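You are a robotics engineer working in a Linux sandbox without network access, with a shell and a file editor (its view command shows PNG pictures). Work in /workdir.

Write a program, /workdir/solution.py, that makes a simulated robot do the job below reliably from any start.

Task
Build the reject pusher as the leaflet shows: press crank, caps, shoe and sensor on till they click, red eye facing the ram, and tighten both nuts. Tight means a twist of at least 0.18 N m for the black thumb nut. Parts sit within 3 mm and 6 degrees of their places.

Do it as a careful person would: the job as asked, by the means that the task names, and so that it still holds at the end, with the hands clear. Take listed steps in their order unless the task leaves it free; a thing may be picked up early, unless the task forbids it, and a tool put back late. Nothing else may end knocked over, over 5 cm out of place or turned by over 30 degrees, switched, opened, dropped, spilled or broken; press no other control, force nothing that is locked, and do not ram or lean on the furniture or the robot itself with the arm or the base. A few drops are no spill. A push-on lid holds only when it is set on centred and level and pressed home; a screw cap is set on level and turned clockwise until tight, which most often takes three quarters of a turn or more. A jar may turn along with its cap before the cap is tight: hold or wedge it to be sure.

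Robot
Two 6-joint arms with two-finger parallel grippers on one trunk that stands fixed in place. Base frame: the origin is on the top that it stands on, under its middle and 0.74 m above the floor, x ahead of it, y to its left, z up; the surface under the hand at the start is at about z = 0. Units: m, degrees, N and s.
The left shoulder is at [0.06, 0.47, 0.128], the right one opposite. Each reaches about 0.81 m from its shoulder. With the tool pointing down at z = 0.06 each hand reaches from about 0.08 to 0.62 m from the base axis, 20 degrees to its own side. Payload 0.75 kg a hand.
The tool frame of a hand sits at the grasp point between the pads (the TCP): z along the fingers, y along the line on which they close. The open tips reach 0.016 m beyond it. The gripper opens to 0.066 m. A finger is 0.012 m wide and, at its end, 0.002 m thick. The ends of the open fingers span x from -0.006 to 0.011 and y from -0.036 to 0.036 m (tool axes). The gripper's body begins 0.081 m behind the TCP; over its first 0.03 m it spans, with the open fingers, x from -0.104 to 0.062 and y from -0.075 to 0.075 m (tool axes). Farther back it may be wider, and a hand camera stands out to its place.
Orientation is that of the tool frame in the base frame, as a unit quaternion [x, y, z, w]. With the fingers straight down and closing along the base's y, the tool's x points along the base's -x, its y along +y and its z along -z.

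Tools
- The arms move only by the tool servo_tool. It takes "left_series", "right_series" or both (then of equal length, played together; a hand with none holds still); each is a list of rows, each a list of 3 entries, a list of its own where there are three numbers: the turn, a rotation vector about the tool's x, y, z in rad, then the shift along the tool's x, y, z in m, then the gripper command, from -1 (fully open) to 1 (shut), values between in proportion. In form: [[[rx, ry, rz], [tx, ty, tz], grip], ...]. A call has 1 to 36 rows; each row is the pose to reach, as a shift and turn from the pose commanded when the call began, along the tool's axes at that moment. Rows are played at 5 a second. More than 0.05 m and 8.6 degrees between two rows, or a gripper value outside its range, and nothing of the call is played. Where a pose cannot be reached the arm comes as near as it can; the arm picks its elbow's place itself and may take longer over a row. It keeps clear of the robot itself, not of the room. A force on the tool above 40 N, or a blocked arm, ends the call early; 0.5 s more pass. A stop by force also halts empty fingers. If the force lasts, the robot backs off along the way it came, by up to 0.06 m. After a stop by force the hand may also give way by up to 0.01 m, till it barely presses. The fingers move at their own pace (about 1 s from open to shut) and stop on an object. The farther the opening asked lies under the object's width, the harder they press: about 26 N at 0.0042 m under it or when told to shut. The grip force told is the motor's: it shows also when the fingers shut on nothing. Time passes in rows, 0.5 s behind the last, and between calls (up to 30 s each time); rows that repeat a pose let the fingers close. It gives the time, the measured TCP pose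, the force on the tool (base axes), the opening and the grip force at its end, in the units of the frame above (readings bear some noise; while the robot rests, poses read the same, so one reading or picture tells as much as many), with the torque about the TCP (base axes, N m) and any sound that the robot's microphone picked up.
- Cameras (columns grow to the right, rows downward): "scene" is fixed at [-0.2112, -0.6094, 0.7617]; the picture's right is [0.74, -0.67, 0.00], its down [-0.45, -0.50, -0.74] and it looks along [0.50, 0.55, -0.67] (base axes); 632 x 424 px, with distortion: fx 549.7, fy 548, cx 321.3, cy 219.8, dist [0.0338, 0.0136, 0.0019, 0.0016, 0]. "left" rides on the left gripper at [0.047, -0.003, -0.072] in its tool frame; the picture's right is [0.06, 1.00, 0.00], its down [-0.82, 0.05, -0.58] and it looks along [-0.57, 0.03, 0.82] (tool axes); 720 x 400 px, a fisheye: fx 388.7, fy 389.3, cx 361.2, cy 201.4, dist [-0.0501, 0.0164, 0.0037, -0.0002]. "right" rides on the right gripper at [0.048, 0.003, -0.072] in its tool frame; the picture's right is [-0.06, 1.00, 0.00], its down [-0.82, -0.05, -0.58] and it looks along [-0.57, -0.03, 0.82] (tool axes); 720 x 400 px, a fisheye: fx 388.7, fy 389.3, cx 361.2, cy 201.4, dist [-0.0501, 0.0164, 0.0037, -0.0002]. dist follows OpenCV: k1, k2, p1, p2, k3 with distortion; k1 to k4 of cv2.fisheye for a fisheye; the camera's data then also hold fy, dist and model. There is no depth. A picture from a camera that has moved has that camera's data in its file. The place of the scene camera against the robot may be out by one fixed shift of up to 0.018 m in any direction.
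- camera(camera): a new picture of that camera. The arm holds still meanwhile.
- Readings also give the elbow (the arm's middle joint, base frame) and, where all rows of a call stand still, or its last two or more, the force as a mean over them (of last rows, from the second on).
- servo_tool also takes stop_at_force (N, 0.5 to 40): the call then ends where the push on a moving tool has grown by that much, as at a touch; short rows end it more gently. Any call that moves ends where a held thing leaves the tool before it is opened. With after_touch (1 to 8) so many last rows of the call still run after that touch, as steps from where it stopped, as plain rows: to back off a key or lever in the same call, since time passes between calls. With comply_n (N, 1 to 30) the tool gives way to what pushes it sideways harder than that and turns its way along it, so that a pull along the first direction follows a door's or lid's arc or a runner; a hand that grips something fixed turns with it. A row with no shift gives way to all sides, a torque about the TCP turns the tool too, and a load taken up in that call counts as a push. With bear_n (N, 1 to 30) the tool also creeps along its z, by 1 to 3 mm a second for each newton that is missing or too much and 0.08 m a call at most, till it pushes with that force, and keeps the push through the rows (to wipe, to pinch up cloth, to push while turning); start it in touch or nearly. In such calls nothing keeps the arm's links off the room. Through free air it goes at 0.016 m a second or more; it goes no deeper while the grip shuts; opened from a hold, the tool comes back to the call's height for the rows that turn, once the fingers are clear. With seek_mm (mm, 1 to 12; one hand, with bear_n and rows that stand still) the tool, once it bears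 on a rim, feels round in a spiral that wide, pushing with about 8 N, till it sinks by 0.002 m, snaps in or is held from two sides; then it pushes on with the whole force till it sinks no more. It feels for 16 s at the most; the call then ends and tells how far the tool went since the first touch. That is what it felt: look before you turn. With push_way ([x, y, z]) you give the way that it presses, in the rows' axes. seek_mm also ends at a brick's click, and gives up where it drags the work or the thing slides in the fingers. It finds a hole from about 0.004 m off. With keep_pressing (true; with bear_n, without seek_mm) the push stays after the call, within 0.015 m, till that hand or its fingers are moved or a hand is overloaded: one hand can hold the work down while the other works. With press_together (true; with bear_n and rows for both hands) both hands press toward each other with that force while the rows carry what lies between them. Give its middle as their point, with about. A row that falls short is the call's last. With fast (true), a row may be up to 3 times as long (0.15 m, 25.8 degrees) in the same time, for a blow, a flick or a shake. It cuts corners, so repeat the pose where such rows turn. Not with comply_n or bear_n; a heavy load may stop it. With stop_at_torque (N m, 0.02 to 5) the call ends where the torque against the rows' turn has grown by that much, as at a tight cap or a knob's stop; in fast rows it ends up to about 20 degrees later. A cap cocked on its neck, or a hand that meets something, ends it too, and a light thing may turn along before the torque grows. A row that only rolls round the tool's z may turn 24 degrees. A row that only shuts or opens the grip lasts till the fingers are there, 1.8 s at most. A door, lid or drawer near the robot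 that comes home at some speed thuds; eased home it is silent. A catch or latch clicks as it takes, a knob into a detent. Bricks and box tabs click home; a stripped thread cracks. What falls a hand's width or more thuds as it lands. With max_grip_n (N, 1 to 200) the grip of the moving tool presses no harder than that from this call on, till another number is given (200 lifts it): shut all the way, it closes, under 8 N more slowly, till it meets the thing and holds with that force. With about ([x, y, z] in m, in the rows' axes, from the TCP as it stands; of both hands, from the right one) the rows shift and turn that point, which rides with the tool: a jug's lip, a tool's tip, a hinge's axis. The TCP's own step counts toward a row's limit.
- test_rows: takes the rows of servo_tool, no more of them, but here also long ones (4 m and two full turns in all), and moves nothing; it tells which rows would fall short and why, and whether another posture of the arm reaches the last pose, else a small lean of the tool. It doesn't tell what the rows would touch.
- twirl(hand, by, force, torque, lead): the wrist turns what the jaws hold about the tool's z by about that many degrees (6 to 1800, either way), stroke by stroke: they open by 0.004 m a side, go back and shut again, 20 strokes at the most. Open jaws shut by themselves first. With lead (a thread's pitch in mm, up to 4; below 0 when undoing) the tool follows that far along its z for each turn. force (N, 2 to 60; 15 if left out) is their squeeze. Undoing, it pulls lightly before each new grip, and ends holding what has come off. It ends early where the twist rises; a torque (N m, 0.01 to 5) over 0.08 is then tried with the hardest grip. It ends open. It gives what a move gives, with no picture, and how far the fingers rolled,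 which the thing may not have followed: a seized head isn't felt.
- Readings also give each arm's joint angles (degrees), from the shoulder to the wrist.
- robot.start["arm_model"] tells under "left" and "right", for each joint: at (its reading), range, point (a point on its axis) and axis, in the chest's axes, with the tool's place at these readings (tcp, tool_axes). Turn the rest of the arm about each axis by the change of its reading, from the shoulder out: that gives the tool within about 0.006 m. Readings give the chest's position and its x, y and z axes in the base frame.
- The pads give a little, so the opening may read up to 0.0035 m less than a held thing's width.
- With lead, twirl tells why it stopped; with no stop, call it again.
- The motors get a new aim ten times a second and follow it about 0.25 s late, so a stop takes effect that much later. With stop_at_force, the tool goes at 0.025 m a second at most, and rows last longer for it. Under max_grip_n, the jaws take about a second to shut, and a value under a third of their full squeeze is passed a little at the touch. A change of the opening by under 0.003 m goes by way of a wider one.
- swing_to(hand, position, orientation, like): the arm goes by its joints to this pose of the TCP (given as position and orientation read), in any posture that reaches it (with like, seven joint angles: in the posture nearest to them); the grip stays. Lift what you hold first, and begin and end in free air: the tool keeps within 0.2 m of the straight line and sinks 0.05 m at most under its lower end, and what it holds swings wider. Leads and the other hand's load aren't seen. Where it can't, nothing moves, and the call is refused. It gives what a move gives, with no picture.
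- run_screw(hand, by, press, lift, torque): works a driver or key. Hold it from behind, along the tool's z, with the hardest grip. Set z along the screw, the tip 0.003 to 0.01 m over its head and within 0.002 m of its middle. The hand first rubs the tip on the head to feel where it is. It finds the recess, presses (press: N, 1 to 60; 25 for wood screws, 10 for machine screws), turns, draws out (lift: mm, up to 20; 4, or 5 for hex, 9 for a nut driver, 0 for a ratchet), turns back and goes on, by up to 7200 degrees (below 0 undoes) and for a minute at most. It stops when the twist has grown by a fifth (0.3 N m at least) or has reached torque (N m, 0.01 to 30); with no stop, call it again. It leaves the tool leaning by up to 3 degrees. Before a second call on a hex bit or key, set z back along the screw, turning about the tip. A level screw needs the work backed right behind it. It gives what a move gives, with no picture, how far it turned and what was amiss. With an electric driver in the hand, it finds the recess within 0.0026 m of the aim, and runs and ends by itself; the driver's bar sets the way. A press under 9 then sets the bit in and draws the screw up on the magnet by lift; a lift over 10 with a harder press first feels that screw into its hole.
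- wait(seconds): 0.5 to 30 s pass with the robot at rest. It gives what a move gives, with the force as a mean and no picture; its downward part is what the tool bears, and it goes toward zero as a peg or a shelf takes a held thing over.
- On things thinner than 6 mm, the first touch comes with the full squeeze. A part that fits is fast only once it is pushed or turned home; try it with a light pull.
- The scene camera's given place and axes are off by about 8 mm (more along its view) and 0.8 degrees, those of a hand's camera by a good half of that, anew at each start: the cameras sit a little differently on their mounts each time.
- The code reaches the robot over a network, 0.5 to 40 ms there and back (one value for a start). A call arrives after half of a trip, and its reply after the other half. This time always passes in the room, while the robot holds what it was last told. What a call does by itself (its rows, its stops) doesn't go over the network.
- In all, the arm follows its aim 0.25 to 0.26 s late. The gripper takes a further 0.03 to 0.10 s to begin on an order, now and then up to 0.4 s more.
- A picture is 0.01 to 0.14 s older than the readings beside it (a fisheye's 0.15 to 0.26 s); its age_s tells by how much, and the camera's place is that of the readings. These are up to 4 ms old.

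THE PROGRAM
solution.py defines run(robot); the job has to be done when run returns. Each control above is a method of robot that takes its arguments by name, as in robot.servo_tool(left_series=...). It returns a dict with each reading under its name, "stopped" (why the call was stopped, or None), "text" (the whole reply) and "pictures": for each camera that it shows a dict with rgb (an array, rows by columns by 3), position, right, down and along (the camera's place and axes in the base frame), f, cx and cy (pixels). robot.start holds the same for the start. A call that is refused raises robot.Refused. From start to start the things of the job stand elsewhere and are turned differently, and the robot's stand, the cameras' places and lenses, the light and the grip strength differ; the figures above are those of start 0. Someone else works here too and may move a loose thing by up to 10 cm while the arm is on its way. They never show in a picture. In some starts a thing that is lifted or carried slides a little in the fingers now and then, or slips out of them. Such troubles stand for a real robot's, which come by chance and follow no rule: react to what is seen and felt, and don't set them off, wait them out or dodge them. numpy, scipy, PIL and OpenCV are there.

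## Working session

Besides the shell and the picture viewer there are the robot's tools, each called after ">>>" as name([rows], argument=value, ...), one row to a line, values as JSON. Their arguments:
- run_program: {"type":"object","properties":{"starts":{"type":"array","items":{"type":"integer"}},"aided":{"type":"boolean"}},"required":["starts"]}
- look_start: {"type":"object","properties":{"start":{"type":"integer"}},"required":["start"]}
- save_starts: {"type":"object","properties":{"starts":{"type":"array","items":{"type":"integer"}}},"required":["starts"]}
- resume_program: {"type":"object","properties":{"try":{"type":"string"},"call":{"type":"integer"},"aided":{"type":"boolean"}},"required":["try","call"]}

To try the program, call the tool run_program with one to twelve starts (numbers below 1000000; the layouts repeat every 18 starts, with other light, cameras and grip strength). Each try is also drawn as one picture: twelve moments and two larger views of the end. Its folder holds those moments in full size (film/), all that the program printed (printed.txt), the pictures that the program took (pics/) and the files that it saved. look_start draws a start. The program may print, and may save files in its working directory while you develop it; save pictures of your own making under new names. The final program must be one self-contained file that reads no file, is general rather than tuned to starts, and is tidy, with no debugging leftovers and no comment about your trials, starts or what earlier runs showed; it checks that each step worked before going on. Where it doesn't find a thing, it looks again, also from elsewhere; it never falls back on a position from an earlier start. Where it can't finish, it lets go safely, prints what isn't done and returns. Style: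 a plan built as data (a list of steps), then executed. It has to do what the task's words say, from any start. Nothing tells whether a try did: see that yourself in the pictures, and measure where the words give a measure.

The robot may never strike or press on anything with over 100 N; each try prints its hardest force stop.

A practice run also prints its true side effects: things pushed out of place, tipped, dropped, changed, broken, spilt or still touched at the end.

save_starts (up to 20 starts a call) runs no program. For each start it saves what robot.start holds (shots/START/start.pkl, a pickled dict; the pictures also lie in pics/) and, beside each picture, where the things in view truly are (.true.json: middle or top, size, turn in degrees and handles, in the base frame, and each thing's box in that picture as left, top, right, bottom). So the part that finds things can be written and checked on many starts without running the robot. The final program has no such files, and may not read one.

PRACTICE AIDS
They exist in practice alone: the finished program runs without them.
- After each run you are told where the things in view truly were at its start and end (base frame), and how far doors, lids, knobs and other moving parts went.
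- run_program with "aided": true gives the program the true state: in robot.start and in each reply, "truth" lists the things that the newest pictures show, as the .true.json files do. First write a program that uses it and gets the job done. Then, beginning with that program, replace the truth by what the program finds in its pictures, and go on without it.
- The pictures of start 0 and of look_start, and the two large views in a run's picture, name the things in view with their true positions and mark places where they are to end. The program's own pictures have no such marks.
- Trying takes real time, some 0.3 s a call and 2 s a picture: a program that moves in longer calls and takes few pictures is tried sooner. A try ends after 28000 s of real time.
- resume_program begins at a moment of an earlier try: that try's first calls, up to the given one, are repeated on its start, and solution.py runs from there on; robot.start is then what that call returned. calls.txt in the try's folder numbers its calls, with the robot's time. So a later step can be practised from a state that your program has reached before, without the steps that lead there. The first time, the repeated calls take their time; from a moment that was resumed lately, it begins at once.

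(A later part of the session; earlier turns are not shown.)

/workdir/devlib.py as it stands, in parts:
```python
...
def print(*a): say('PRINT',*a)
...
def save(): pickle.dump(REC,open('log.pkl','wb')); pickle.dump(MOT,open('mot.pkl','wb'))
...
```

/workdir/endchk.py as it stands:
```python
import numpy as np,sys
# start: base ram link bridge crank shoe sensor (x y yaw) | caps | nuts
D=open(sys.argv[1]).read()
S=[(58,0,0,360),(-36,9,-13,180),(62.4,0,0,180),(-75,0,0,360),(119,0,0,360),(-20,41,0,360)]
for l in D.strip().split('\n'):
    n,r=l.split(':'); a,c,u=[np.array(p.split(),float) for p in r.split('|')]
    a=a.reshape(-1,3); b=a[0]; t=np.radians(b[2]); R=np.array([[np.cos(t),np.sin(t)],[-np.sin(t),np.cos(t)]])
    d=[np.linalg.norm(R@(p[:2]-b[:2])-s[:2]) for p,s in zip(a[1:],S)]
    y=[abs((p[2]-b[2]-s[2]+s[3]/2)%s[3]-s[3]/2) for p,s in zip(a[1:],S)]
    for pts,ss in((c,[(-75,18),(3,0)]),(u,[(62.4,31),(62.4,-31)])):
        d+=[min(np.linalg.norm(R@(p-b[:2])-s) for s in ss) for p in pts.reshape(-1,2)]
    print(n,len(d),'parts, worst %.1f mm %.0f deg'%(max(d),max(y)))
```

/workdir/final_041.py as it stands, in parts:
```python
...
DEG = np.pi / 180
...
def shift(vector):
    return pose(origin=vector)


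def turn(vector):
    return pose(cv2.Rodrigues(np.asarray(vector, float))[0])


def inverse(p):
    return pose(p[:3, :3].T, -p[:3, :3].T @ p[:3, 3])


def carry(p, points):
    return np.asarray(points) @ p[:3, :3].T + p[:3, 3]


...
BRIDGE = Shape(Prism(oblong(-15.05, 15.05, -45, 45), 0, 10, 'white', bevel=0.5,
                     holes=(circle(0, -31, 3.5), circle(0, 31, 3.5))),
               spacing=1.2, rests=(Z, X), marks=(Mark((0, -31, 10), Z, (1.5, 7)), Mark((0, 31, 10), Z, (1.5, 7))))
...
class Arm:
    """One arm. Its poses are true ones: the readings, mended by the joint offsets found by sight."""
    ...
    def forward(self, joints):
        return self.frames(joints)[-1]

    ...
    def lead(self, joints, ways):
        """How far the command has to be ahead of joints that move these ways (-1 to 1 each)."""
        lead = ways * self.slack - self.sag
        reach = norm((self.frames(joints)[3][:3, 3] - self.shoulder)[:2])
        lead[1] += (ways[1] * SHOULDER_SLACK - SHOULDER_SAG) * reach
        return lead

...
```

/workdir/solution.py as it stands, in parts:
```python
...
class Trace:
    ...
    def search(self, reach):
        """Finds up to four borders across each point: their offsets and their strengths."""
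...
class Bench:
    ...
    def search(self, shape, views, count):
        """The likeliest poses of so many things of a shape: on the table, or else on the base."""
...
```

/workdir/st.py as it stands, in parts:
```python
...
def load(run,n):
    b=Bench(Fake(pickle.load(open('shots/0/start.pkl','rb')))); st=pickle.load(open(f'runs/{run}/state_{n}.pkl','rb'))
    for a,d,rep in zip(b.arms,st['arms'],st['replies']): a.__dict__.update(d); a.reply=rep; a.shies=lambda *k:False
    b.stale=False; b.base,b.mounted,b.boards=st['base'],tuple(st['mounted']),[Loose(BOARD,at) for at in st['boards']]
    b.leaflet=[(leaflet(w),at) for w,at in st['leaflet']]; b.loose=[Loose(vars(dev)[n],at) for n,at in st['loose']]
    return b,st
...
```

>>> run_program(starts=[4127,18850,73219,130466,254781,391002,508937,662315,777043,943678])

```text
start 4127: the program ran to its end; ended at 1467 s after 1349 calls; force stops 0; side effects: none; picture: runs/043_start4127/film.png
truly, at the start (base frame, m): pusher base with its motor middle [0.281, 0.029, 0.034], turned -82.0 degrees; green ram middle [0.313, 0.431, 0.025], turned 64.0 degrees; purple link middle [0.309, 0.269, 0.019], turned -93.0 degrees; white bridge middle [0.126, -0.112, 0.005], turned 26.0 degrees; pink crank disc middle [0.071, 0.308, 0.014], turned -77.0 degrees; yellow pin cap middle [0.401, -0.145, 0.009], turned 161.0 degrees; yellow pin cap middle [0.362, -0.329, 0.007], turned -167.0 degrees; black thumb nut middle [0.468, -0.236, 0.008], turned -42.0 degrees; black thumb nut middle [0.053, -0.206, 0.008], turned -74.0 degrees; pink pusher shoe middle [0.215, -0.208, 0.018], turned -166.0 degrees; blue sensor middle [0.143, 0.145, 0.016], turned 1.0 degrees; leaflet middle [0.522, 0.044, 0.133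], turned -90.0 degrees; left parts board of the reject pusher middle [0.272, 0.32, 0.008], turned -93.0 degrees; right parts board of the reject pusher middle [0.263, -0.246, 0.004], turned -90.0 degrees
truly, at the end (base frame, m): pusher base with its motor middle [0.281, 0.028, 0.034], turned -83.0 degrees; green ram middle [0.289, -0.029, 0.046], turned -82.0 degrees; purple link middle [0.285, 0.065, 0.052], turned -96.0 degrees; white bridge middle [0.289, -0.034, 0.053], turned -82.0 degrees; pink crank disc middle [0.271, 0.103, 0.05], turned -83.0 degrees; yellow pin cap middle [0.289, 0.105, 0.063], turned -9.0 degrees; yellow pin cap middle [0.282, 0.026, 0.063], turned -118.0 degrees; black thumb nut middle [0.32, -0.029, 0.066], turned 178.0 degrees; black thumb nut middle [0.258, -0.037, 0.066], turned -153.0 degrees; pink pusher shoe middle [0.297, -0.089, 0.058], turned -82.0 degrees; blue sensor middle [0.319, 0.053, 0.034], turned -82.0 degrees; left parts board of the reject pusher middle [0.272, 0.32, 0.008], turned -93.0 degrees; right parts board of the reject pusher middle [0.263, -0.246, 0.004], turned -90.0 degrees; leaflet middle [0.522, 0.044, 0.133], turned -90.0 degrees
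bridge: it has moved
bridge: it is not where it was seen

start 18850: the program ran to its end; ended at 1470 s after 1185 calls; force stops 0; side effects: none; picture: runs/043_start18850/film.png
truly, at the start (base frame, m): pusher base with its motor middle [0.232, -0.021, 0.034], turned -94.0 degrees; green ram middle [0.372, 0.266, 0.018], turned -43.0 degrees; purple link middle [0.253, 0.216, 0.019], turned -90.0 degrees; white bridge middle [0.149, -0.229, 0.013], turned -152.0 degrees; pink crank disc middle [0.257, 0.434, 0.014], turned -107.0 degrees; yellow pin cap middle [0.286, -0.459, 0.007], turned -33.0 degrees; yellow pin cap middle [0.024, -0.216, 0.007], turned 120.0 degrees; black thumb nut middle [0.106, -0.001, 0.008], turned -118.0 degrees; black thumb nut middle [0.387, -0.389, 0.008], turned -100.0 degrees; pink pusher shoe middle [-0.006, -0.149, 0.01], turned -178.0 degrees; blue sensor middle [0.196, 0.293, 0.024], turned 94.0 degrees; leaflet middle [0.474, -0.087, 0.133], turned -108.0 degrees; left parts board of the reject pusher middle [0.213, 0.264, 0.008], turned -90.0 degrees; right parts board of the reject pusher middle [0.207, -0.288, 0.004], turned -89.0 degrees
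truly, at the end (base frame, m): pusher base with its motor middle [0.231, -0.021, 0.034], turned -94.0 degrees; green ram middle [0.228, -0.078, 0.046], turned -94.0 degrees; purple link middle [0.243, 0.014, 0.052], turned -107.0 degrees; white bridge middle [0.227, -0.082, 0.053], turned 86.0 degrees; pink crank disc middle [0.237, 0.054, 0.05], turned -94.0 degrees; yellow pin cap middle [0.231, -0.023, 0.063], turned 31.0 degrees; yellow pin cap middle [0.255, 0.052, 0.063], turned -114.0 degrees; black thumb nut middle [0.258, -0.085, 0.066], turned -59.0 degrees; black thumb nut middle [0.196, -0.081, 0.066], turned -57.0 degrees; pink pusher shoe middle [0.223, -0.139, 0.058], turned -94.0 degrees; blue sensor middle [0.274, -0.004, 0.034], turned -94.0 degrees; right parts board of the reject pusher middle [0.207, -0.288, 0.004], turned -89.0 degrees; left parts board of the reject pusher middle [0.213, 0.264, 0.008], turned -90.0 degrees; leaflet middle [0.474, -0.087, 0.133], turned -108.0 degrees
bridge: it has moved
bridge: it is not where it was seen

start 73219: the program ran to its end; ended at 1534 s after 1228 calls; force stops 0; side effects: none; picture: runs/043_start73219/film.png
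truly, at the start (base frame, m): pusher base with its motor middle [0.277, 0.017, 0.034], turned -91.0 degrees; green ram middle [0.132, 0.28, 0.024], turned -35.0 degrees; purple link middle [0.287, 0.278, 0.019], turned -89.0 degrees; white bridge middle [0.075, -0.191, 0.005], turned -141.0 degrees; pink crank disc middle [0.521, 0.377, 0.014], turned -135.0 degrees; yellow pin cap middle [0.303, -0.387, 0.007], turned -140.0 degrees; yellow pin cap middle [0.423, -0.257, 0.007], turned -6.0 degrees; black thumb nut middle [0.245, -0.403, 0.008], turned 11.0 degrees; black thumb nut middle [0.163, -0.283, 0.008], turned -90.0 degrees; pink pusher shoe middle [0.105, -0.073, 0.01], turned -124.0 degrees; blue sensor middle [0.084, 0.058, 0.016], turned -109.0 degrees; left parts board of the reject pusher middle [0.246, 0.325, 0.008], turned -89.0 degrees; leaflet middle [0.514, 0.018, 0.133], turned -100.0 degrees; right parts board of the reject pusher middle [0.263, -0.246, 0.004], turned -90.0 degrees
truly, at the end (base frame, m): pusher base with its motor middle [0.277, 0.017, 0.034], turned -91.0 degrees; green ram middle [0.277, -0.041, 0.046], turned -91.0 degrees; purple link middle [0.287, 0.053, 0.052], turned -104.0 degrees; white bridge middle [0.276, -0.045, 0.053], turned 90.0 degrees; pink crank disc middle [0.278, 0.092, 0.05], turned -91.0 degrees; yellow pin cap middle [0.277, 0.014, 0.063], turned -92.0 degrees; yellow pin cap middle [0.296, 0.091, 0.063], turned -124.0 degrees; black thumb nut middle [0.245, -0.045, 0.066], turned 19.0 degrees; black thumb nut middle [0.307, -0.045, 0.066], turned -27.0 degrees; pink pusher shoe middle [0.276, -0.102, 0.058], turned -91.0 degrees; blue sensor middle [0.318, 0.036, 0.034], turned -91.0 degrees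; left parts board of the reject pusher middle [0.246, 0.325, 0.008], turned -89.0 degrees; right parts board of the reject pusher middle [0.263, -0.246, 0.004], turned -90.0 degrees; leaflet middle [0.514, 0.018, 0.133], turned -100.0 degrees
shoe: it is not where it was seen

start 130466: the program ran to its end; ended at 1294 s after 1185 calls; force stops 0; side effects: none; picture: runs/043_start130466/film.png
truly, at the start (base frame, m): pusher base with its motor middle [0.255, 0.02, 0.034], turned -87.0 degrees; green ram middle [0.389, 0.311, 0.018], turned -82.0 degrees; purple link middle [0.303, 0.266, 0.019], turned -90.0 degrees; white bridge middle [0.335, -0.419, 0.005], turned -104.0 degrees; pink crank disc middle [0.283, 0.493, 0.014], turned 100.0 degrees; yellow pin cap middle [0.15, -0.085, 0.007], turned -80.0 degrees; yellow pin cap middle [0.035, -0.248, 0.007], turned 33.0 degrees; black thumb nut middle [0.232, -0.409, 0.008], turned 28.0 degrees; black thumb nut middle [0.357, -0.093, 0.008], turned 80.0 degrees; pink pusher shoe middle [0.216, -0.286, 0.018], turned 27.0 degrees; blue sensor middle [0.257, 0.249, 0.024], turned 55.0 degrees; leaflet middle [0.517, 0.013, 0.133], turned -91.0 degrees; left parts board of the reject pusher middle [0.263, 0.314, 0.008], turned -90.0 degrees; right parts board of the reject pusher middle [0.263, -0.246, 0.004], turned -90.0 degrees
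truly, at the end (base frame, m): pusher base with its motor middle [0.253, 0.018, 0.034], turned -88.0 degrees; green ram middle [0.256, -0.039, 0.046], turned -88.0 degrees; purple link middle [0.26, 0.055, 0.052], turned -100.0 degrees; white bridge middle [0.256, -0.043, 0.053], turned -87.0 degrees; pink crank disc middle [0.25, 0.093, 0.05], turned -87.0 degrees; yellow pin cap middle [0.268, 0.094, 0.063], turned 136.0 degrees; yellow pin cap middle [0.254, 0.016, 0.063], turned 19.0 degrees; black thumb nut middle [0.225, -0.045, 0.066], turned 65.0 degrees; black thumb nut middle [0.287, -0.042, 0.066], turned 158.0 degrees; pink pusher shoe middle [0.259, -0.1, 0.058], turned -88.0 degrees; blue sensor middle [0.293, 0.04, 0.034], turned -87.0 degrees; left parts board of the reject pusher middle [0.263, 0.314, 0.008], turned -90.0 degrees; right parts board of the reject pusher middle [0.263, -0.246, 0.004], turned -90.0 degrees; leaflet middle [0.517, 0.013, 0.133], turned -91.0 degrees

start 254781: the program ran to its end; ended at 1514 s after 1432 calls; force stops 0; side effects: none; picture: runs/043_start254781/film.png
truly, at the start (base frame, m): pusher base with its motor middle [0.236, 0.034, 0.034], turned 34.0 degrees; green ram middle [0.133, 0.302, 0.023], turned 160.0 degrees; purple link middle [0.303, 0.266, 0.019], turned -90.0 degrees; white bridge middle [0.171, -0.338, 0.012], turned 2.0 degrees; pink crank disc middle [0.436, 0.299, 0.014], turned -84.0 degrees; yellow pin cap middle [0.252, -0.348, 0.009], turned 171.0 degrees; yellow pin cap middle [0.298, -0.387, 0.007], turned -128.0 degrees; black thumb nut middle [0.437, -0.305, 0.008], turned -49.0 degrees; black thumb nut middle [0.224, -0.412, 0.008], turned 8.0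 degrees; pink pusher shoe middle [0.141, -0.208, 0.014], turned 141.0 degrees; blue sensor middle [0.179, 0.392, 0.024], turned -113.0 degrees; leaflet middle [0.54, -0.044, 0.133], turned -79.0 degrees; right parts board of the reject pusher middle [0.25, -0.231, 0.004], turned -96.0 degrees; left parts board of the reject pusher middle [0.263, 0.314, 0.008], turned -90.0 degrees
truly, at the end (base frame, m): pusher base with its motor middle [0.236, 0.035, 0.034], turned 34.0 degrees; green ram middle [0.285, 0.069, 0.046], turned 34.0 degrees; purple link middle [0.201, 0.022, 0.052], turned 21.0 degrees; white bridge middle [0.287, 0.071, 0.053], turned -146.0 degrees; pink crank disc middle [0.174, -0.007, 0.05], turned 34.0 degrees; yellow pin cap middle [0.164, 0.008, 0.063], turned 113.0 degrees; yellow pin cap middle [0.239, 0.038, 0.063], turned -2.0 degrees; black thumb nut middle [0.27, 0.096, 0.066], turned -53.0 degrees; black thumb nut middle [0.304, 0.044, 0.066], turned 179.0 degrees; pink pusher shoe middle [0.335, 0.103, 0.058], turned 34.0 degrees; blue sensor middle [0.196, 0.058, 0.034], turned 35.0 degrees; left parts board of the reject pusher middle [0.263, 0.314, 0.008], turned -90.0 degrees; right parts board of the reject pusher middle [0.25, -0.231, 0.004], turned -96.0 degrees; leaflet middle [0.54, -0.044, 0.133], turned -79.0 degrees

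start 391002: the program ran to its end; ended at 1280 s after 1041 calls; force stops 0; side effects: none; picture: runs/043_start391002/film.png
truly, at the start (base frame, m): pusher base with its motor middle [0.303, 0.038, 0.034], turned -91.0 degrees; green ram middle [0.375, 0.4, 0.023], turned -119.0 degrees; purple link middle [0.303, 0.266, 0.019], turned -90.0 degrees; white bridge middle [0.294, -0.205, 0.013], turned -8.0 degrees; pink crank disc middle [0.264, 0.465, 0.014], turned -116.0 degrees; yellow pin cap middle [0.326, -0.329, 0.015], turned 179.0 degrees; yellow pin cap middle [0.22, -0.401, 0.007], turned -20.0 degrees; black thumb nut middle [0.259, -0.34, 0.016], turned -149.0 degrees; black thumb nut middle [0.17, -0.011, 0.008], turned 53.0 degrees; pink pusher shoe middle [0.393, -0.236, 0.01], turned 144.0 degrees; blue sensor middle [0.379, 0.223, 0.01], turned -12.0 degrees; leaflet middle [0.55, 0.038, 0.133], turned -80.0 degrees; right parts board of the reject pusher middle [0.248, -0.24, 0.004], turned -82.0 degrees; left parts board of the reject pusher middle [0.263, 0.314, 0.008], turned -90.0 degrees
truly, at the end (base frame, m): pusher base with its motor middle [0.302, 0.037, 0.034], turned -91.0 degrees; green ram middle [0.301, -0.02, 0.046], turned -91.0 degrees; purple link middle [0.311, 0.074, 0.052], turned -103.0 degrees; white bridge middle [0.301, -0.024, 0.053], turned -91.0 degrees; pink crank disc middle [0.303, 0.112, 0.05], turned -91.0 degrees; yellow pin cap middle [0.321, 0.112, 0.063], turned 54.0 degrees; yellow pin cap middle [0.302, 0.035, 0.063], turned -102.0 degrees; black thumb nut middle [0.27, -0.024, 0.066], turned -158.0 degrees; black thumb nut middle [0.332, -0.025, 0.066], turned 65.0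 degrees; pink pusher shoe middle [0.301, -0.081, 0.058], turned -91.0 degrees; blue sensor middle [0.343, 0.057, 0.034], turned -91.0 degrees; left parts board of the reject pusher middle [0.263, 0.314, 0.008], turned -90.0 degrees; right parts board of the reject pusher middle [0.248, -0.24, 0.004], turned -82.0 degrees; leaflet middle [0.55, 0.038, 0.133], turned -80.0 degrees

start 508937: the program ran to its end; ended at 1328 s after 1249 calls; force stops 0; side effects: none; picture: runs/043_start508937/film.png
truly, at the start (base frame, m): pusher base with its motor middle [0.281, 0.029, 0.034], turned -82.0 degrees; green ram middle [0.313, 0.431, 0.025], turned 64.0 degrees; purple link middle [0.309, 0.269, 0.019], turned -93.0 degrees; white bridge middle [0.126, -0.112, 0.005], turned 26.0 degrees; pink crank disc middle [0.071, 0.308, 0.014], turned -77.0 degrees; yellow pin cap middle [0.401, -0.145, 0.009], turned 161.0 degrees; yellow pin cap middle [0.362, -0.329, 0.007], turned -167.0 degrees; black thumb nut middle [0.468, -0.236, 0.008], turned -42.0 degrees; black thumb nut middle [0.053, -0.206, 0.008], turned -74.0 degrees; pink pusher shoe middle [0.215, -0.208, 0.018], turned -166.0 degrees; blue sensor middle [0.143, 0.145, 0.016], turned 1.0 degrees; left parts board of the reject pusher middle [0.272, 0.32, 0.008], turned -93.0 degrees; leaflet middle [0.522, 0.044, 0.133], turned -90.0 degrees; right parts board of the reject pusher middle [0.263, -0.246, 0.004], turned -90.0 degrees
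truly, at the end (base frame, m): pusher base with its motor middle [0.281, 0.028, 0.034], turned -83.0 degrees; green ram middle [0.288, -0.03, 0.046], turned -83.0 degrees; purple link middle [0.285, 0.065, 0.052], turned -96.0 degrees; white bridge middle [0.289, -0.033, 0.053], turned -82.0 degrees; pink crank disc middle [0.271, 0.102, 0.05], turned -83.0 degrees; yellow pin cap middle [0.289, 0.105, 0.063], turned 13.0 degrees; yellow pin cap middle [0.281, 0.025, 0.063], turned -125.0 degrees; black thumb nut middle [0.319, -0.03, 0.066], turned 147.0 degrees; black thumb nut middle [0.258, -0.038, 0.066], turned -135.0 degrees; pink pusher shoe middle [0.296, -0.091, 0.058], turned -83.0 degrees; blue sensor middle [0.319, 0.053, 0.034], turned -82.0 degrees; left parts board of the reject pusher middle [0.272, 0.32, 0.008], turned -93.0 degrees; right parts board of the reject pusher middle [0.263, -0.246, 0.004], turned -90.0 degrees; leaflet middle [0.522, 0.044, 0.133], turned -90.0 degrees

start 662315: the program ran to its end; ended at 1265 s after 1192 calls; force stops 0; side effects: none; picture: runs/043_start662315/film.png
truly, at the start (base frame, m): pusher base with its motor middle [0.281, 0.029, 0.034], turned -82.0 degrees; green ram middle [0.313, 0.431, 0.025], turned 64.0 degrees; purple link middle [0.309, 0.269, 0.019], turned -93.0 degrees; white bridge middle [0.126, -0.112, 0.005], turned 26.0 degrees; pink crank disc middle [0.071, 0.308, 0.014], turned -77.0 degrees; yellow pin cap middle [0.401, -0.145, 0.009], turned 161.0 degrees; yellow pin cap middle [0.362, -0.329, 0.007], turned -167.0 degrees; black thumb nut middle [0.468, -0.236, 0.008], turned -42.0 degrees; black thumb nut middle [0.053, -0.206, 0.008], turned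 -74.0 degrees; pink pusher shoe middle [0.215, -0.208, 0.018], turned -166.0 degrees; blue sensor middle [0.143, 0.145, 0.016], turned 1.0 degrees; left parts board of the reject pusher middle [0.272, 0.32, 0.008], turned -93.0 degrees; leaflet middle [0.522, 0.044, 0.133], turned -90.0 degrees; right parts board of the reject pusher middle [0.263, -0.246, 0.004], turned -90.0 degrees
truly, at the end (base frame, m): pusher base with its motor middle [0.28, 0.029, 0.034], turned -83.0 degrees; green ram middle [0.288, -0.028, 0.046], turned -82.0 degrees; purple link middle [0.285, 0.065, 0.052], turned -96.0 degrees; white bridge middle [0.289, -0.033, 0.053], turned -83.0 degrees; pink crank disc middle [0.271, 0.103, 0.05], turned -83.0 degrees; yellow pin cap middle [0.289, 0.105, 0.063], turned -8.0 degrees; yellow pin cap middle [0.28, 0.026, 0.063], turned -130.0 degrees; black thumb nut middle [0.319, -0.029, 0.066], turned 71.0 degrees; black thumb nut middle [0.258, -0.037, 0.066], turned -137.0 degrees; pink pusher shoe middle [0.296, -0.089, 0.058], turned -82.0 degrees; blue sensor middle [0.319, 0.054, 0.034], turned -83.0 degrees; left parts board of the reject pusher middle [0.272, 0.32, 0.008], turned -93.0 degrees; right parts board of the reject pusher middle [0.263, -0.246, 0.004], turned -90.0 degrees; leaflet middle [0.522, 0.044, 0.133], turned -90.0 degrees

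start 777043: the program ran to its end; ended at 1444 s after 1294 calls; force stops 0; side effects: none; picture: runs/043_start777043/film.png
truly, at the start (base frame, m): pusher base with its motor middle [0.226, -0.003, 0.034], turned -87.0 degrees; green ram middle [0.118, 0.27, 0.023], turned 128.0 degrees; purple link middle [0.277, 0.243, 0.019], turned -98.0 degrees; white bridge middle [0.352, 0.023, 0.005], turned 143.0 degrees; pink crank disc middle [0.364, 0.269, 0.014], turned -120.0 degrees; yellow pin cap middle [0.175, -0.19, 0.015], turned 40.0 degrees; yellow pin cap middle [0.267, -0.414, 0.007], turned 20.0 degrees; black thumb nut middle [0.317, -0.414, 0.012], turned 5.0 degrees; black thumb nut middle [0.371, -0.215, 0.008], turned 84.0 degrees; pink pusher shoe middle [0.188, -0.367, 0.018], turned 134.0 degrees; blue sensor middle [0.229, 0.341, 0.024], turned -61.0 degrees; leaflet middle [0.539, -0.084, 0.133], turned -97.0 degrees; left parts board of the reject pusher middle [0.243, 0.296, 0.008], turned -98.0 degrees; right parts board of the reject pusher middle [0.252, -0.289, 0.004], turned -94.0 degrees
truly, at the end (base frame, m): pusher base with its motor middle [0.225, -0.004, 0.034], turned -87.0 degrees; green ram middle [0.229, -0.063, 0.046], turned -86.0 degrees; purple link middle [0.232, 0.032, 0.052], turned -100.0 degrees; white bridge middle [0.23, -0.065, 0.053], turned -87.0 degrees; pink crank disc middle [0.221, 0.07, 0.05], turned -87.0 degrees; yellow pin cap middle [0.239, 0.071, 0.063], turned -76.0 degrees; yellow pin cap middle [0.225, -0.008, 0.063], turned 26.0 degrees; black thumb nut middle [0.198, -0.068, 0.066], turned -92.0 degrees; black thumb nut middle [0.26, -0.064, 0.066], turned 116.0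 degrees; pink pusher shoe middle [0.233, -0.124, 0.058], turned -86.0 degrees; blue sensor middle [0.265, 0.018, 0.034], turned -87.0 degrees; right parts board of the reject pusher middle [0.252, -0.289, 0.004], turned -94.0 degrees; left parts board of the reject pusher middle [0.243, 0.296, 0.008], turned -98.0 degrees; leaflet middle [0.539, -0.084, 0.133], turned -97.0 degrees

start 943678: the program ran to its end; ended at 1170 s after 1195 calls; force stops 0; side effects: none; picture: runs/043_start943678/film.png
truly, at the start (base frame, m): pusher base with its motor middle [0.28, 0.031, 0.034], turned -98.0 degrees; green ram middle [0.229, 0.323, 0.026], turned 51.0 degrees; purple link middle [0.303, 0.266, 0.019], turned -90.0 degrees; white bridge middle [0.045, -0.184, 0.005], turned 145.0 degrees; pink crank disc middle [0.436, 0.371, 0.014], turned -28.0 degrees; yellow pin cap middle [0.097, -0.295, 0.007], turned -41.0 degrees; yellow pin cap middle [0.36, -0.188, 0.007], turned 162.0 degrees; black thumb nut middle [0.216, -0.328, 0.016], turned -13.0 degrees; black thumb nut middle [0.306, -0.333, 0.016], turned -58.0 degrees; pink pusher shoe middle [0.133, -0.141, 0.01], turned 161.0 degrees; blue sensor middle [0.083, 0.244, 0.016], turned -62.0 degrees; leaflet middle [0.522, 0.053, 0.133], turned -97.0 degrees; left parts board of the reject pusher middle [0.263, 0.314, 0.008], turned -90.0 degrees; right parts board of the reject pusher middle [0.263, -0.246, 0.004], turned -90.0 degrees
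truly, at the end (base frame, m): pusher base with its motor middle [0.28, 0.03, 0.034], turned -98.0 degrees; green ram middle [0.272, -0.026, 0.046], turned -98.0 degrees; purple link middle [0.294, 0.065, 0.052], turned -112.0 degrees; white bridge middle [0.271, -0.03, 0.053], turned 82.0 degrees; pink crank disc middle [0.291, 0.105, 0.05], turned -99.0 degrees; yellow pin cap middle [0.28, 0.028, 0.063], turned 52.0 degrees; yellow pin cap middle [0.309, 0.102, 0.063], turned -158.0 degrees; black thumb nut middle [0.24, -0.026, 0.066], turned -50.0 degrees; black thumb nut middle [0.302, -0.035, 0.066], turned -13.0 degrees; pink pusher shoe middle [0.263, -0.087, 0.058], turned -98.0 degrees; blue sensor middle [0.324, 0.044, 0.034], turned -98.0 degrees; left parts board of the reject pusher middle [0.263, 0.314, 0.008], turned -90.0 degrees; right parts board of the reject pusher middle [0.263, -0.246, 0.004], turned -90.0 degrees; leaflet middle [0.522, 0.053, 0.133], turned -97.0 degrees
```

```bash
cd /workdir && cat > ends43.txt <<'E'
4127:281 28 -83 289 -29 -82 285 65 -96 289 -34 -82 271 103 -83 297 -89 -82 319 53 -82|289 105 282 26|320 -29 258 -37
18850:231 -21 -94 228 -78 -94 243 14 -107 227 -82 86 237 54 -94 223 -139 -94 274 -4 -94|231 -23 255 52|258 -85 196 -81
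73219:277 17 -91 277 -41 -91 287 53 -104 276 -45 90 278 92 -91 276 -102 -91 318 36 -91|277 14 296 91|245 -45 307 -45
130466:253 18 -88 256 -39 -88 260 55 -100 256 -43 -87 250 93 -87 259 -100 -88 293 40 -87|268 94 254 16|225 -45 287 -42
254781:236 35 34 285 69 34 201 22 21 287 71 -146 174 -7 34 335 103 34 196 58 35|164 8 239 38|270 96 304 44
391002:302 37 -91 301 -20 -91 311 74 -103 301 -24 -91 303 112 -91 301 -81 -91 343 57 -91|321 112 302 35|270 -24 332 -25
508937:281 28 -83 288 -30 -83 285 65 -96 289 -33 -82 271 102 -83 296 -91 -83 319 53 -82|289 105 281 25|319 -30 258 -38
662315:280 29 -83 288 -28 -82 285 65 -96 289 -33 -83 271 103 -83 296 -89 -82 319 54 -83|289 105 280 26|319 -29 258 -37
777043:225 -4 -87 229 -63 -86 232 32 -100 230 -65 -87 221 70 -87 233 -124 -86 265 18 -87|239 71 225 -8|198 -68 260 -64
943678:280 30 -98 272 -26 -98 294 65 -112 271 -30 82 291 105 -99 263 -87 -98 324 44 -98|280 28 309 102|240 -26 302 -35
E
python3 endchk.py ends43.txt; md5sum solution.py runs/040_start108/solution.py runs/043_start4127/solution.py; grep -nE "open\(|pickle|truth|import os" solution.py; grep -l "not where it was seen" runs/04[013]_*/printed.txt | wc -l; grep -h "Not done" runs/04[013]_*/printed.txt; grep -n swing_to runs/041_start120/calls.txt
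python3 - <<'E'
import glob,re
from PIL import Image
d='runs/041_start120'
fs=sorted(glob.glob(d+'/pics/*.png'),key=lambda f:int(re.search(r'/(\d+)_[a-z]+\.png',f).group(1)))
L=open(d+'/calls.txt').read().split('\n')
cams=[int(l.split()[0]) for l in L if 'camera' in l]; sw=[int(l.split()[0]) for l in L if 'swing' in l][2]
fs=fs[len(fs)-len(cams):]
sel=[f for c,f in zip(cams,fs) if c<sw][-6:]
im=Image.new('RGB',(1440,534))
for k,f in enumerate(sel): im.paste(Image.open(f).resize((480,267)),(480*(k%3),267*(k//3)))
im.save('v/chk120.png')
E
```

```text
4127 10 parts, worst 1.9 mm 1 deg
18850 10 parts, worst 1.4 mm 0 deg
73219 10 parts, worst 1.1 mm 1 deg
130466 10 parts, worst 2.1 mm 1 deg
254781 10 parts, worst 1.8 mm 1 deg
391002 10 parts, worst 1.5 mm 1 deg
508937 10 parts, worst 1.0 mm 1 deg
662315 10 parts, worst 1.5 mm 1 deg
777043 10 parts, worst 2.2 mm 1 deg
943678 10 parts, worst 1.8 mm 1 deg
0733621260d93e3034d465937f2a2c09  solution.py
0733621260d93e3034d465937f2a2c09  runs/040_start108/solution.py
0733621260d93e3034d465937f2a2c09  runs/043_start4127/solution.py
8
2:2 1.4 s swing_to
4:4 4.0 s swing_to
468:468 460.9 s swing_to
469:469 461.6 s swing_to
```

View /workdir/v/chk120.png

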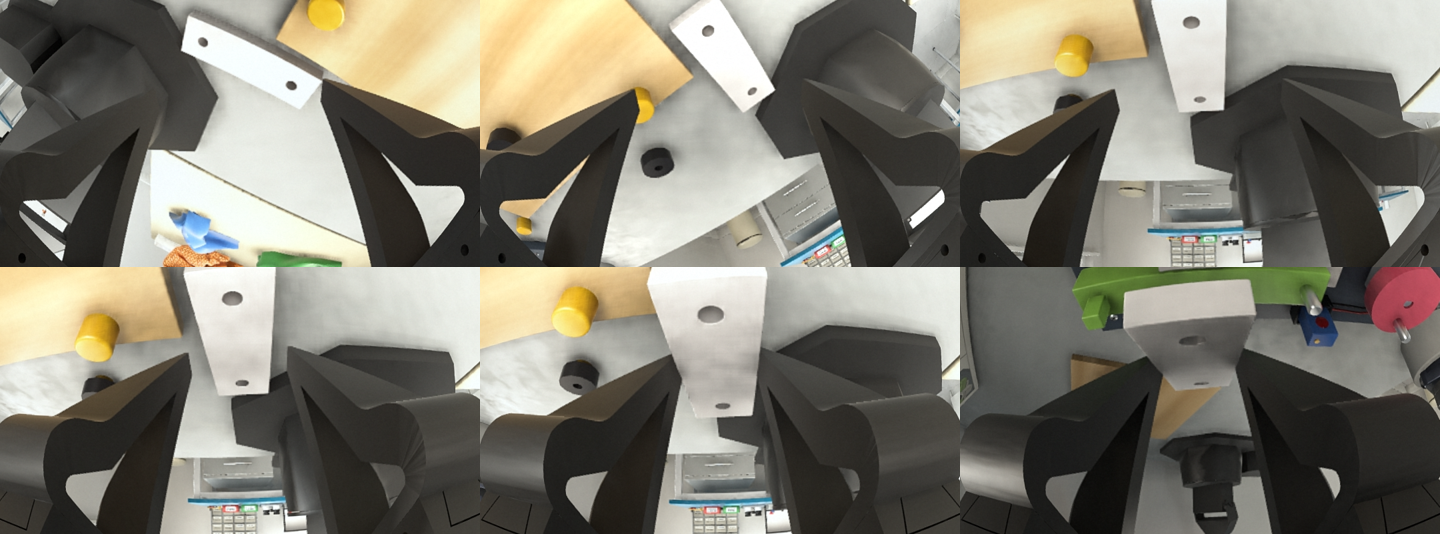

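```bash
cd /workdir; sed -n '455,470p' runs/041_start120/calls.txt | tr '\n' ';'; echo; grep -A22 "STEP bridge" runs/033_start84/log.txt | cut -c1-190; for s in 12 30 48 66; do for d in runs/0[23]*_start$s; do echo $d; grep -h "bridge:" $d/log.txt $d/printed.txt 2>/dev/null | cut -c1-120; done; done; grep -l "cannot be made out" runs/0[234]*/{log,printed}.txt
```

```text
455 439.7 s camera;456 441.3 s servo_tool;457 442.4 s servo_tool;458 443.5 s servo_tool;459 445.0 s servo_tool;460 446.8 s servo_tool;461 446.8 s camera;462 446.9 s test_rows;463 451.9 s servo_tool;464 451.9 s camera;465 452.9 s servo_tool;466 454.6 s servo_tool;467 460.2 s servo_tool;468 460.9 s swing_to;469 461.6 s swing_to;470 462.6 s servo_tool;
[401|421s|p64] STEP bridge cpu 59 rss 220 14:02:59
[415|448s|p67]   identify BRIDGE 0.90 marks 0.97 tilt 0 yaw -88 [ 171.9 -373.8    5.7] foot 0.7 3
[454|448s|p67]   shied 36 left 3
[454|448s|p67]  pick right w30 open50 lean30 cost0.8 q [ 24.2  -0.  142.2  12.   66.4  14.7] -> seat [ 57.7  36.7  71.6  30.3  59.6 106.9]
[457|458s|p68]     refit BRIDGE 0.92 n198 [ 0.   0.   0.2  0.5 -0.2 -0. ]
[461|462s|p69]     refit BRIDGE 0.91 n211 [-0.  -0.  -0.2  0.1  0.5  0.1]
[463|465s|p69]   ~ stopped in row 3 (right hand): the force on the tool passed its limit at 40 N (the readings are from after the stop); the commanded pose is now the me
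[463|465s|p69] PRINT bridge: stopped in row 3 (right hand): the force on the tool passed its limit at 40 N (the readings are from after the stop); the commanded pose is now the measured one
[463|465s|p69] free_hands
[483|494s|p72]   identify BRIDGE 0.98 marks 0.97 tilt 0 yaw 92 [ 171.7 -374.4    5.7] foot 0.7 3
[520|494s|p72]   shied 33 left 4
[520|494s|p72]  pick right w30 open38 lean30 cost0.8 q [  24.7   -1.6  143.2   12.1   66.9 -164.8] -> seat [ 58.2  37.1  70.1  29.9  60.2 -71.9]
[523|502s|p73]     refit BRIDGE 0.90 n237 [ 0.   0.  -0.   0.2 -0.6 -0.1]
[527|506s|p74]     refit BRIDGE 0.89 n240 [ 0.   0.  -0.1 -0.2  0.   0. ]
[534|514s|p75]     refit BRIDGE 0.82 n225 [ 0.  -0.   0.   0.1 -0.5  0. ]
[534|514s|p75]   held [ 0.  -0.1 -0.   0.5 -0.1 -1.4] gap 0.0289 25.8
[537|519s|p76]     refit BRIDGE 0.11 n232 [ 4.2 -0.3  1.5  1.4  2.   3.9]
[537|519s|p76] PRINT bridge: it cannot be made out in the hand
[537|519s|p76] free_hands
[545|535s|p76]   lower from [ 0.1  0.6 12. ]
[549|541s|p76]   lowered; left [ 0.8 -0.1  7.7] F [1.0, -2.1, 10.2]
[558|560s|p79]   identify BRIDGE 1.14 marks 0.97 tilt 0 yaw -53 [ 410.1 -424.8    5.9] foot 0.9 3
[558|560s|p79]  pick right w30 open50 lean15 cost0.0 q [  1.8   5.8 128.5  15.5  34.4 132.4] -> seat [ 62.5  41.8  58.4  13.   71.6 121.3]
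runs/023_start12
[281|600s|p101] PRINT bridge: it is not where it was seen
[353|744s|p133] PRINT bridge: it was not found
[432|969s|p168] PRINT bridge: it is not where it was seen
[510|1156s|p203] PRINT bridge: it is not where it was seen
runs/024_start12
runs/0[23]*_start30
runs/026_start48
[332|435s|p69] PRINT bridge: stopped in row 11 (right hand): the held thing left the tool; the commanded pose is now the
runs/028_start66
[430|464s|p71] PRINT bridge: it cannot be made out in the hand
[431|464s|p71] PRINT bridge: stopped in row 1 (right hand): the held thing left the tool; the commanded pose is now the 
runs/028_start56/log.txt
runs/028_start66/log.txt
runs/033_start84/log.txt
runs/041_start120/printed.txt
```

```bash
cd /workdir && cat > knock.py <<'E'
import pickle,sys
exec(open('final_041.py').read())
np.set_printoptions(precision=0,suppress=True,linewidth=200)
d='runs/033_start84'; M=pickle.load(open(d+'/mot.pkl','rb')); R=pickle.load(open(d+'/log.pkl','rb')); st=pickle.load(open(d+'/state_401.pkl','rb'))
a=Arm.__new__(Arm); a.__dict__.update(st['arms'][1])
r=R[75]; held=inverse(r['tool'])@r['fits'][0][1]
for m in M:
    if m['call'] in (533,536):
        print(m['call'],m['who'],m['F'],m['q0']/DEG)
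        for c in m['cmds']:
            q=c+a.offsets-a.lead(c,np.zeros(6)); T=a.forward(q); P=carry(T@held,BRIDGE.points)
            L=carry(inverse(shift(a.shoulder*[1,1,0])@turn(Z*q[0])),P); k=norm(L[:,:2],axis=1).argmin()
            U=carry(inverse(shift(a.shoulder)@turn(Z*q[0])@turn(Y*q[1])),P)
            print(q/DEG,T[:3,3]*1000,'nearest (turret)',L[k]*1000,'low %.0f'%(P[:,2].min()*1000),'upper arm',U[U[:,0].argmin()]*1000)
E
python3 knock.py; ls runs/041_start120/film | head -20
```

```text
533 ['pick_up', 'glide', 'follow', 'safe'] [0.4, -0.7, -9.7] [  25.   -1.  143.   11.   67. -165.]
[  25.   -3.  143.   12.   68. -165.] [ 179. -374.   30.] nearest (turret) [98. 43. 18.] low 9 upper arm [  91.   43. -124.]
[  25.   -6.  142.   12.   71. -164.] [ 179. -374.   41.] nearest (turret) [98. 43. 30.] low 21 upper arm [  87.   43. -116.]
[  25.   -7.  141.   12.   73. -164.] [ 179. -374.   47.] nearest (turret) [98. 43. 36.] low 27 upper arm [  85.   43. -111.]
[  25.   -7.  141.   12.   73. -164.] [ 179. -374.   47.] nearest (turret) [98. 43. 36.] low 27 upper arm [  85.   43. -111.]
[  25.   -7.  141.   12.   73. -164.] [ 179. -374.   47.] nearest (turret) [98. 43. 36.] low 27 upper arm [  85.   43. -111.]
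536 ['put_on', 'go', 'follow', 'safe'] [-6.5, -14.3, 0.0] [  25.   -6.  141.   11.   73. -164.]
[  25.   -9.  140.   12.   77. -163.] [ 181. -372.   64.] nearest (turret) [101.  44.  53.] low 43 upper arm [ 87.  44. -99.]
[  25.  -14.  137.   11.   84. -161.] [ 181. -372.   96.] nearest (turret) [101.  44.  84.] low 75 upper arm [ 86.  44. -75.]
[  25.  -16.  135.   11.   88. -160.] [ 179. -373.  113.] nearest (turret) [ 99.  43. 102.] low 93 upper arm [ 85.  43. -61.]
[  25.  -14.  134.   12.   87. -159.] [ 183. -369.  110.] nearest (turret) [104.  46.  99.] low 89 upper arm [ 92.  46. -63.]
[  26.  -13.  132.   12.   87. -157.] [ 192. -359.  111.] nearest (turret) [118.  49.  99.] low 90 upper arm [106.  49. -63.]
[  28.  -11.  129.   13.   86. -153.] [ 205. -345.  112.] nearest (turret) [138.  55. 100.] low 90 upper arm [130.  55. -62.]
[  29.   -8.  125.   14.   84. -147.] [ 222. -324.  114.] nearest (turret) [166.  63. 101.] low 90 upper arm [160.  62. -58.]
[  32.   -4.  120.   15.   83. -141.] [ 241. -298.  116.] nearest (turret) [199.  71. 101.] low 91 upper arm [197.  71. -50.]
[  34.   -0.  115.   16.   81. -134.] [ 259. -267.  117.] nearest (turret) [237.  81. 101.] low 91 upper arm [237.  81. -28.]
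[  37.    4.  109.   18.   79. -126.] [ 276. -232.  118.] nearest (turret) [279.  91. 100.] low 90 upper arm [280.  91.  -8.]
[  40.    8.  103.   19.   77. -118.] [ 290. -193.  118.] nearest (turret) [322. 100.  99.] low 90 upper arm [323. 100.  19.]
[  43.   13.   97.   21.   76. -110.] [ 300. -153.  117.] nearest (turret) [371.  91. 102.] low 89 upper arm [364. 108.  54.]
[  46.   17.   91.   22.   74. -102.] [ 306. -112.  115.] nearest (turret) [416.  38. 110.] low 88 upper arm [400. 116.  93.]
[ 49.  22.  85.  23.  72. -95.] [307. -73. 113.] nearest (turret) [445.  33. 107.] low 86 upper arm [421.  34. 145.]
[ 51.  26.  80.  25.  70. -87.] [305. -36. 110.] nearest (turret) [470.  38.  95.] low 85 upper arm [434.  40. 181.]
[ 54.  29.  75.  26.  69. -81.] [301.  -4. 107.] nearest (turret) [491.  44.  91.] low 84 upper arm [443.  46. 214.]
[ 56.  32.  71.  27.  67. -76.] [295.  22. 105.] nearest (turret) [509.  50.  88.] low 83 upper arm [448.  51. 243.]
[ 57.  34.  68.  28.  66. -72.] [289.  42. 103.] nearest (turret) [522.  54.  85.] low 82 upper arm [451.  55. 266.]
[ 58.  36.  66.  28.  66. -69.] [285.  54. 102.] nearest (turret) [530.  57.  83.] low 81 upper arm [452.  57. 280.]
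[ 58.  36.  66.  28.  65. -68.] [284.  59. 101.] nearest (turret) [533.  58.  82.] low 81 upper arm [452.  58. 285.]
[ 58.  36.  66.  28.  65. -68.] [284.  59. 101.] nearest (turret) [533.  58.  82.] low 81 upper arm [452.  58. 285.]
[ 58.  36.  66.  28.  65. -68.] [284.  59. 101.] nearest (turret) [533.  58.  82.] low 81 upper arm [452.  58. 285.]
00_0s.png
01_44s.png
02_86s.png
03_162s.png
04_231s.png
05_326s.png
06_513s.png
07_714s.png
08_934s.png
09_1092s.png
10_1284s.png
11_1471s.png
```

```bash
cd /workdir && cat > solution.py <<'E'
import numpy as np
from scipy.spatial.transform import Rotation
from PIL import Image
def run(robot):
    r=robot.wait(seconds=0.5); im=Image.new('RGB',(1440,4*267)); k=0
    for n in range(9):
        up=Rotation.from_quat(r['right_orientation']).inv().apply([0,0,0.010]).tolist()
        r=robot.servo_tool(right_series=[[[0,0,0],up,1]]*2)
        print(r['right_position'],r['right_wrist_force'],r['right_gripper_width'],r['stopped'])
        im.paste(Image.fromarray(robot.camera(camera='right')['pictures']['right']['rgb']).resize((480,267)),(480*(n%3),267*(n//3)))
        if n%3==2:
            im.paste(Image.fromarray(robot.camera(camera='scene')['pictures']['scene']['rgb'][290:424,280:520]).resize((480,267)),(480*(n//3),801))
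    im.save('lift.png')
E
```

```text
(no output)
```

>>> resume_program(try="041_start120", call=462)

```text
start 120: the program ran to its end; ended at 456 s after 22 calls; force stops 0; side effects: pusher bridge is still touched; picture: runs/044_start120/film.png
truly, at the start (base frame, m): pusher base with its motor middle [0.224, 0.031, 0.034], turned 28.0 degrees; green ram middle [0.326, 0.489, 0.018], turned 5.0 degrees; purple link middle [0.303, 0.266, 0.019], turned -90.0 degrees; white bridge middle [0.17, -0.375, 0.005], turned -88.0 degrees; pink crank disc middle [0.172, 0.311, 0.021], turned 83.0 degrees; yellow pin cap middle [0.174, -0.119, 0.007], turned 68.0 degrees; yellow pin cap middle [0.192, -0.316, 0.015], turned -55.0 degrees; black thumb nut middle [0.242, -0.236, 0.016], turned -63.0 degrees; black thumb nut middle [0.134, -0.285, 0.008], turned 79.0 degrees; pink pusher shoe middle [0.345, -0.181, 0.018], turned 172.0 degrees; blue sensor middle [0.393, 0.367, 0.016], turned 88.0 degrees; left parts board of the reject pusher middle [0.263, 0.314, 0.008], turned -90.0 degrees; leaflet middle [0.547, 0.104, 0.133], turned -105.0 degrees; right parts board of the reject pusher middle [0.263, -0.246, 0.004], turned -90.0 degrees
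truly, at the end (base frame, m): pusher base with its motor middle [0.224, 0.031, 0.034], turned 28.0 degrees; green ram middle [0.275, 0.058, 0.046], turned 28.0 degrees; purple link middle [0.303, 0.266, 0.019], turned -90.0 degrees; white bridge middle [0.172, -0.371, 0.116], turned -88.0 degrees; pink crank disc middle [0.158, -0.004, 0.05], turned 29.0 degrees; yellow pin cap middle [0.174, -0.119, 0.007], turned 68.0 degrees; yellow pin cap middle [0.192, -0.315, 0.015], turned -55.0 degrees; black thumb nut middle [0.242, -0.235, 0.016], turned -63.0 degrees; black thumb nut middle [0.134, -0.285, 0.008], turned 79.0 degrees; pink pusher shoe middle [0.346, -0.18, 0.018], turned 172.0 degrees; blue sensor middle [0.187, 0.058, 0.034], turned 28.0 degrees; right parts board of the reject pusher middle [0.263, -0.245, 0.004], turned -90.0 degrees; left parts board of the reject pusher middle [0.263, 0.314, 0.008], turned -90.0 degrees; leaflet middle [0.547, 0.104, 0.133], turned -105.0 degrees
[0.1777, -0.3746, 0.054] [-1.3, 0.8, -16.1] 0.0288 None
[0.1774, -0.3713, 0.0657] [0.9, 4.8, -12.7] 0.0288 None
[0.1779, -0.3717, 0.0762] [1.1, 5.1, -12.0] 0.0288 None
[0.1774, -0.3716, 0.0841] [0.3, 5.7, -11.9] 0.0288 None
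[0.1772, -0.3719, 0.0945] [0.3, 5.4, -10.9] 0.0291 None
[0.1783, -0.3723, 0.1031] [0.1, 4.9, -9.7] 0.0291 None
[0.1776, -0.3722, 0.1137] [1.3, 6.0, -11.6] 0.0291 None
[0.1777, -0.3741, 0.1242] [0.8, 1.6, -9.6] 0.0291 None
[0.1775, -0.374, 0.1343] [1.7, -1.3, -9.3] 0.0291 None
```

```bash
cd /workdir && cp final_041.py solution.py
```

```text
(no output)
```

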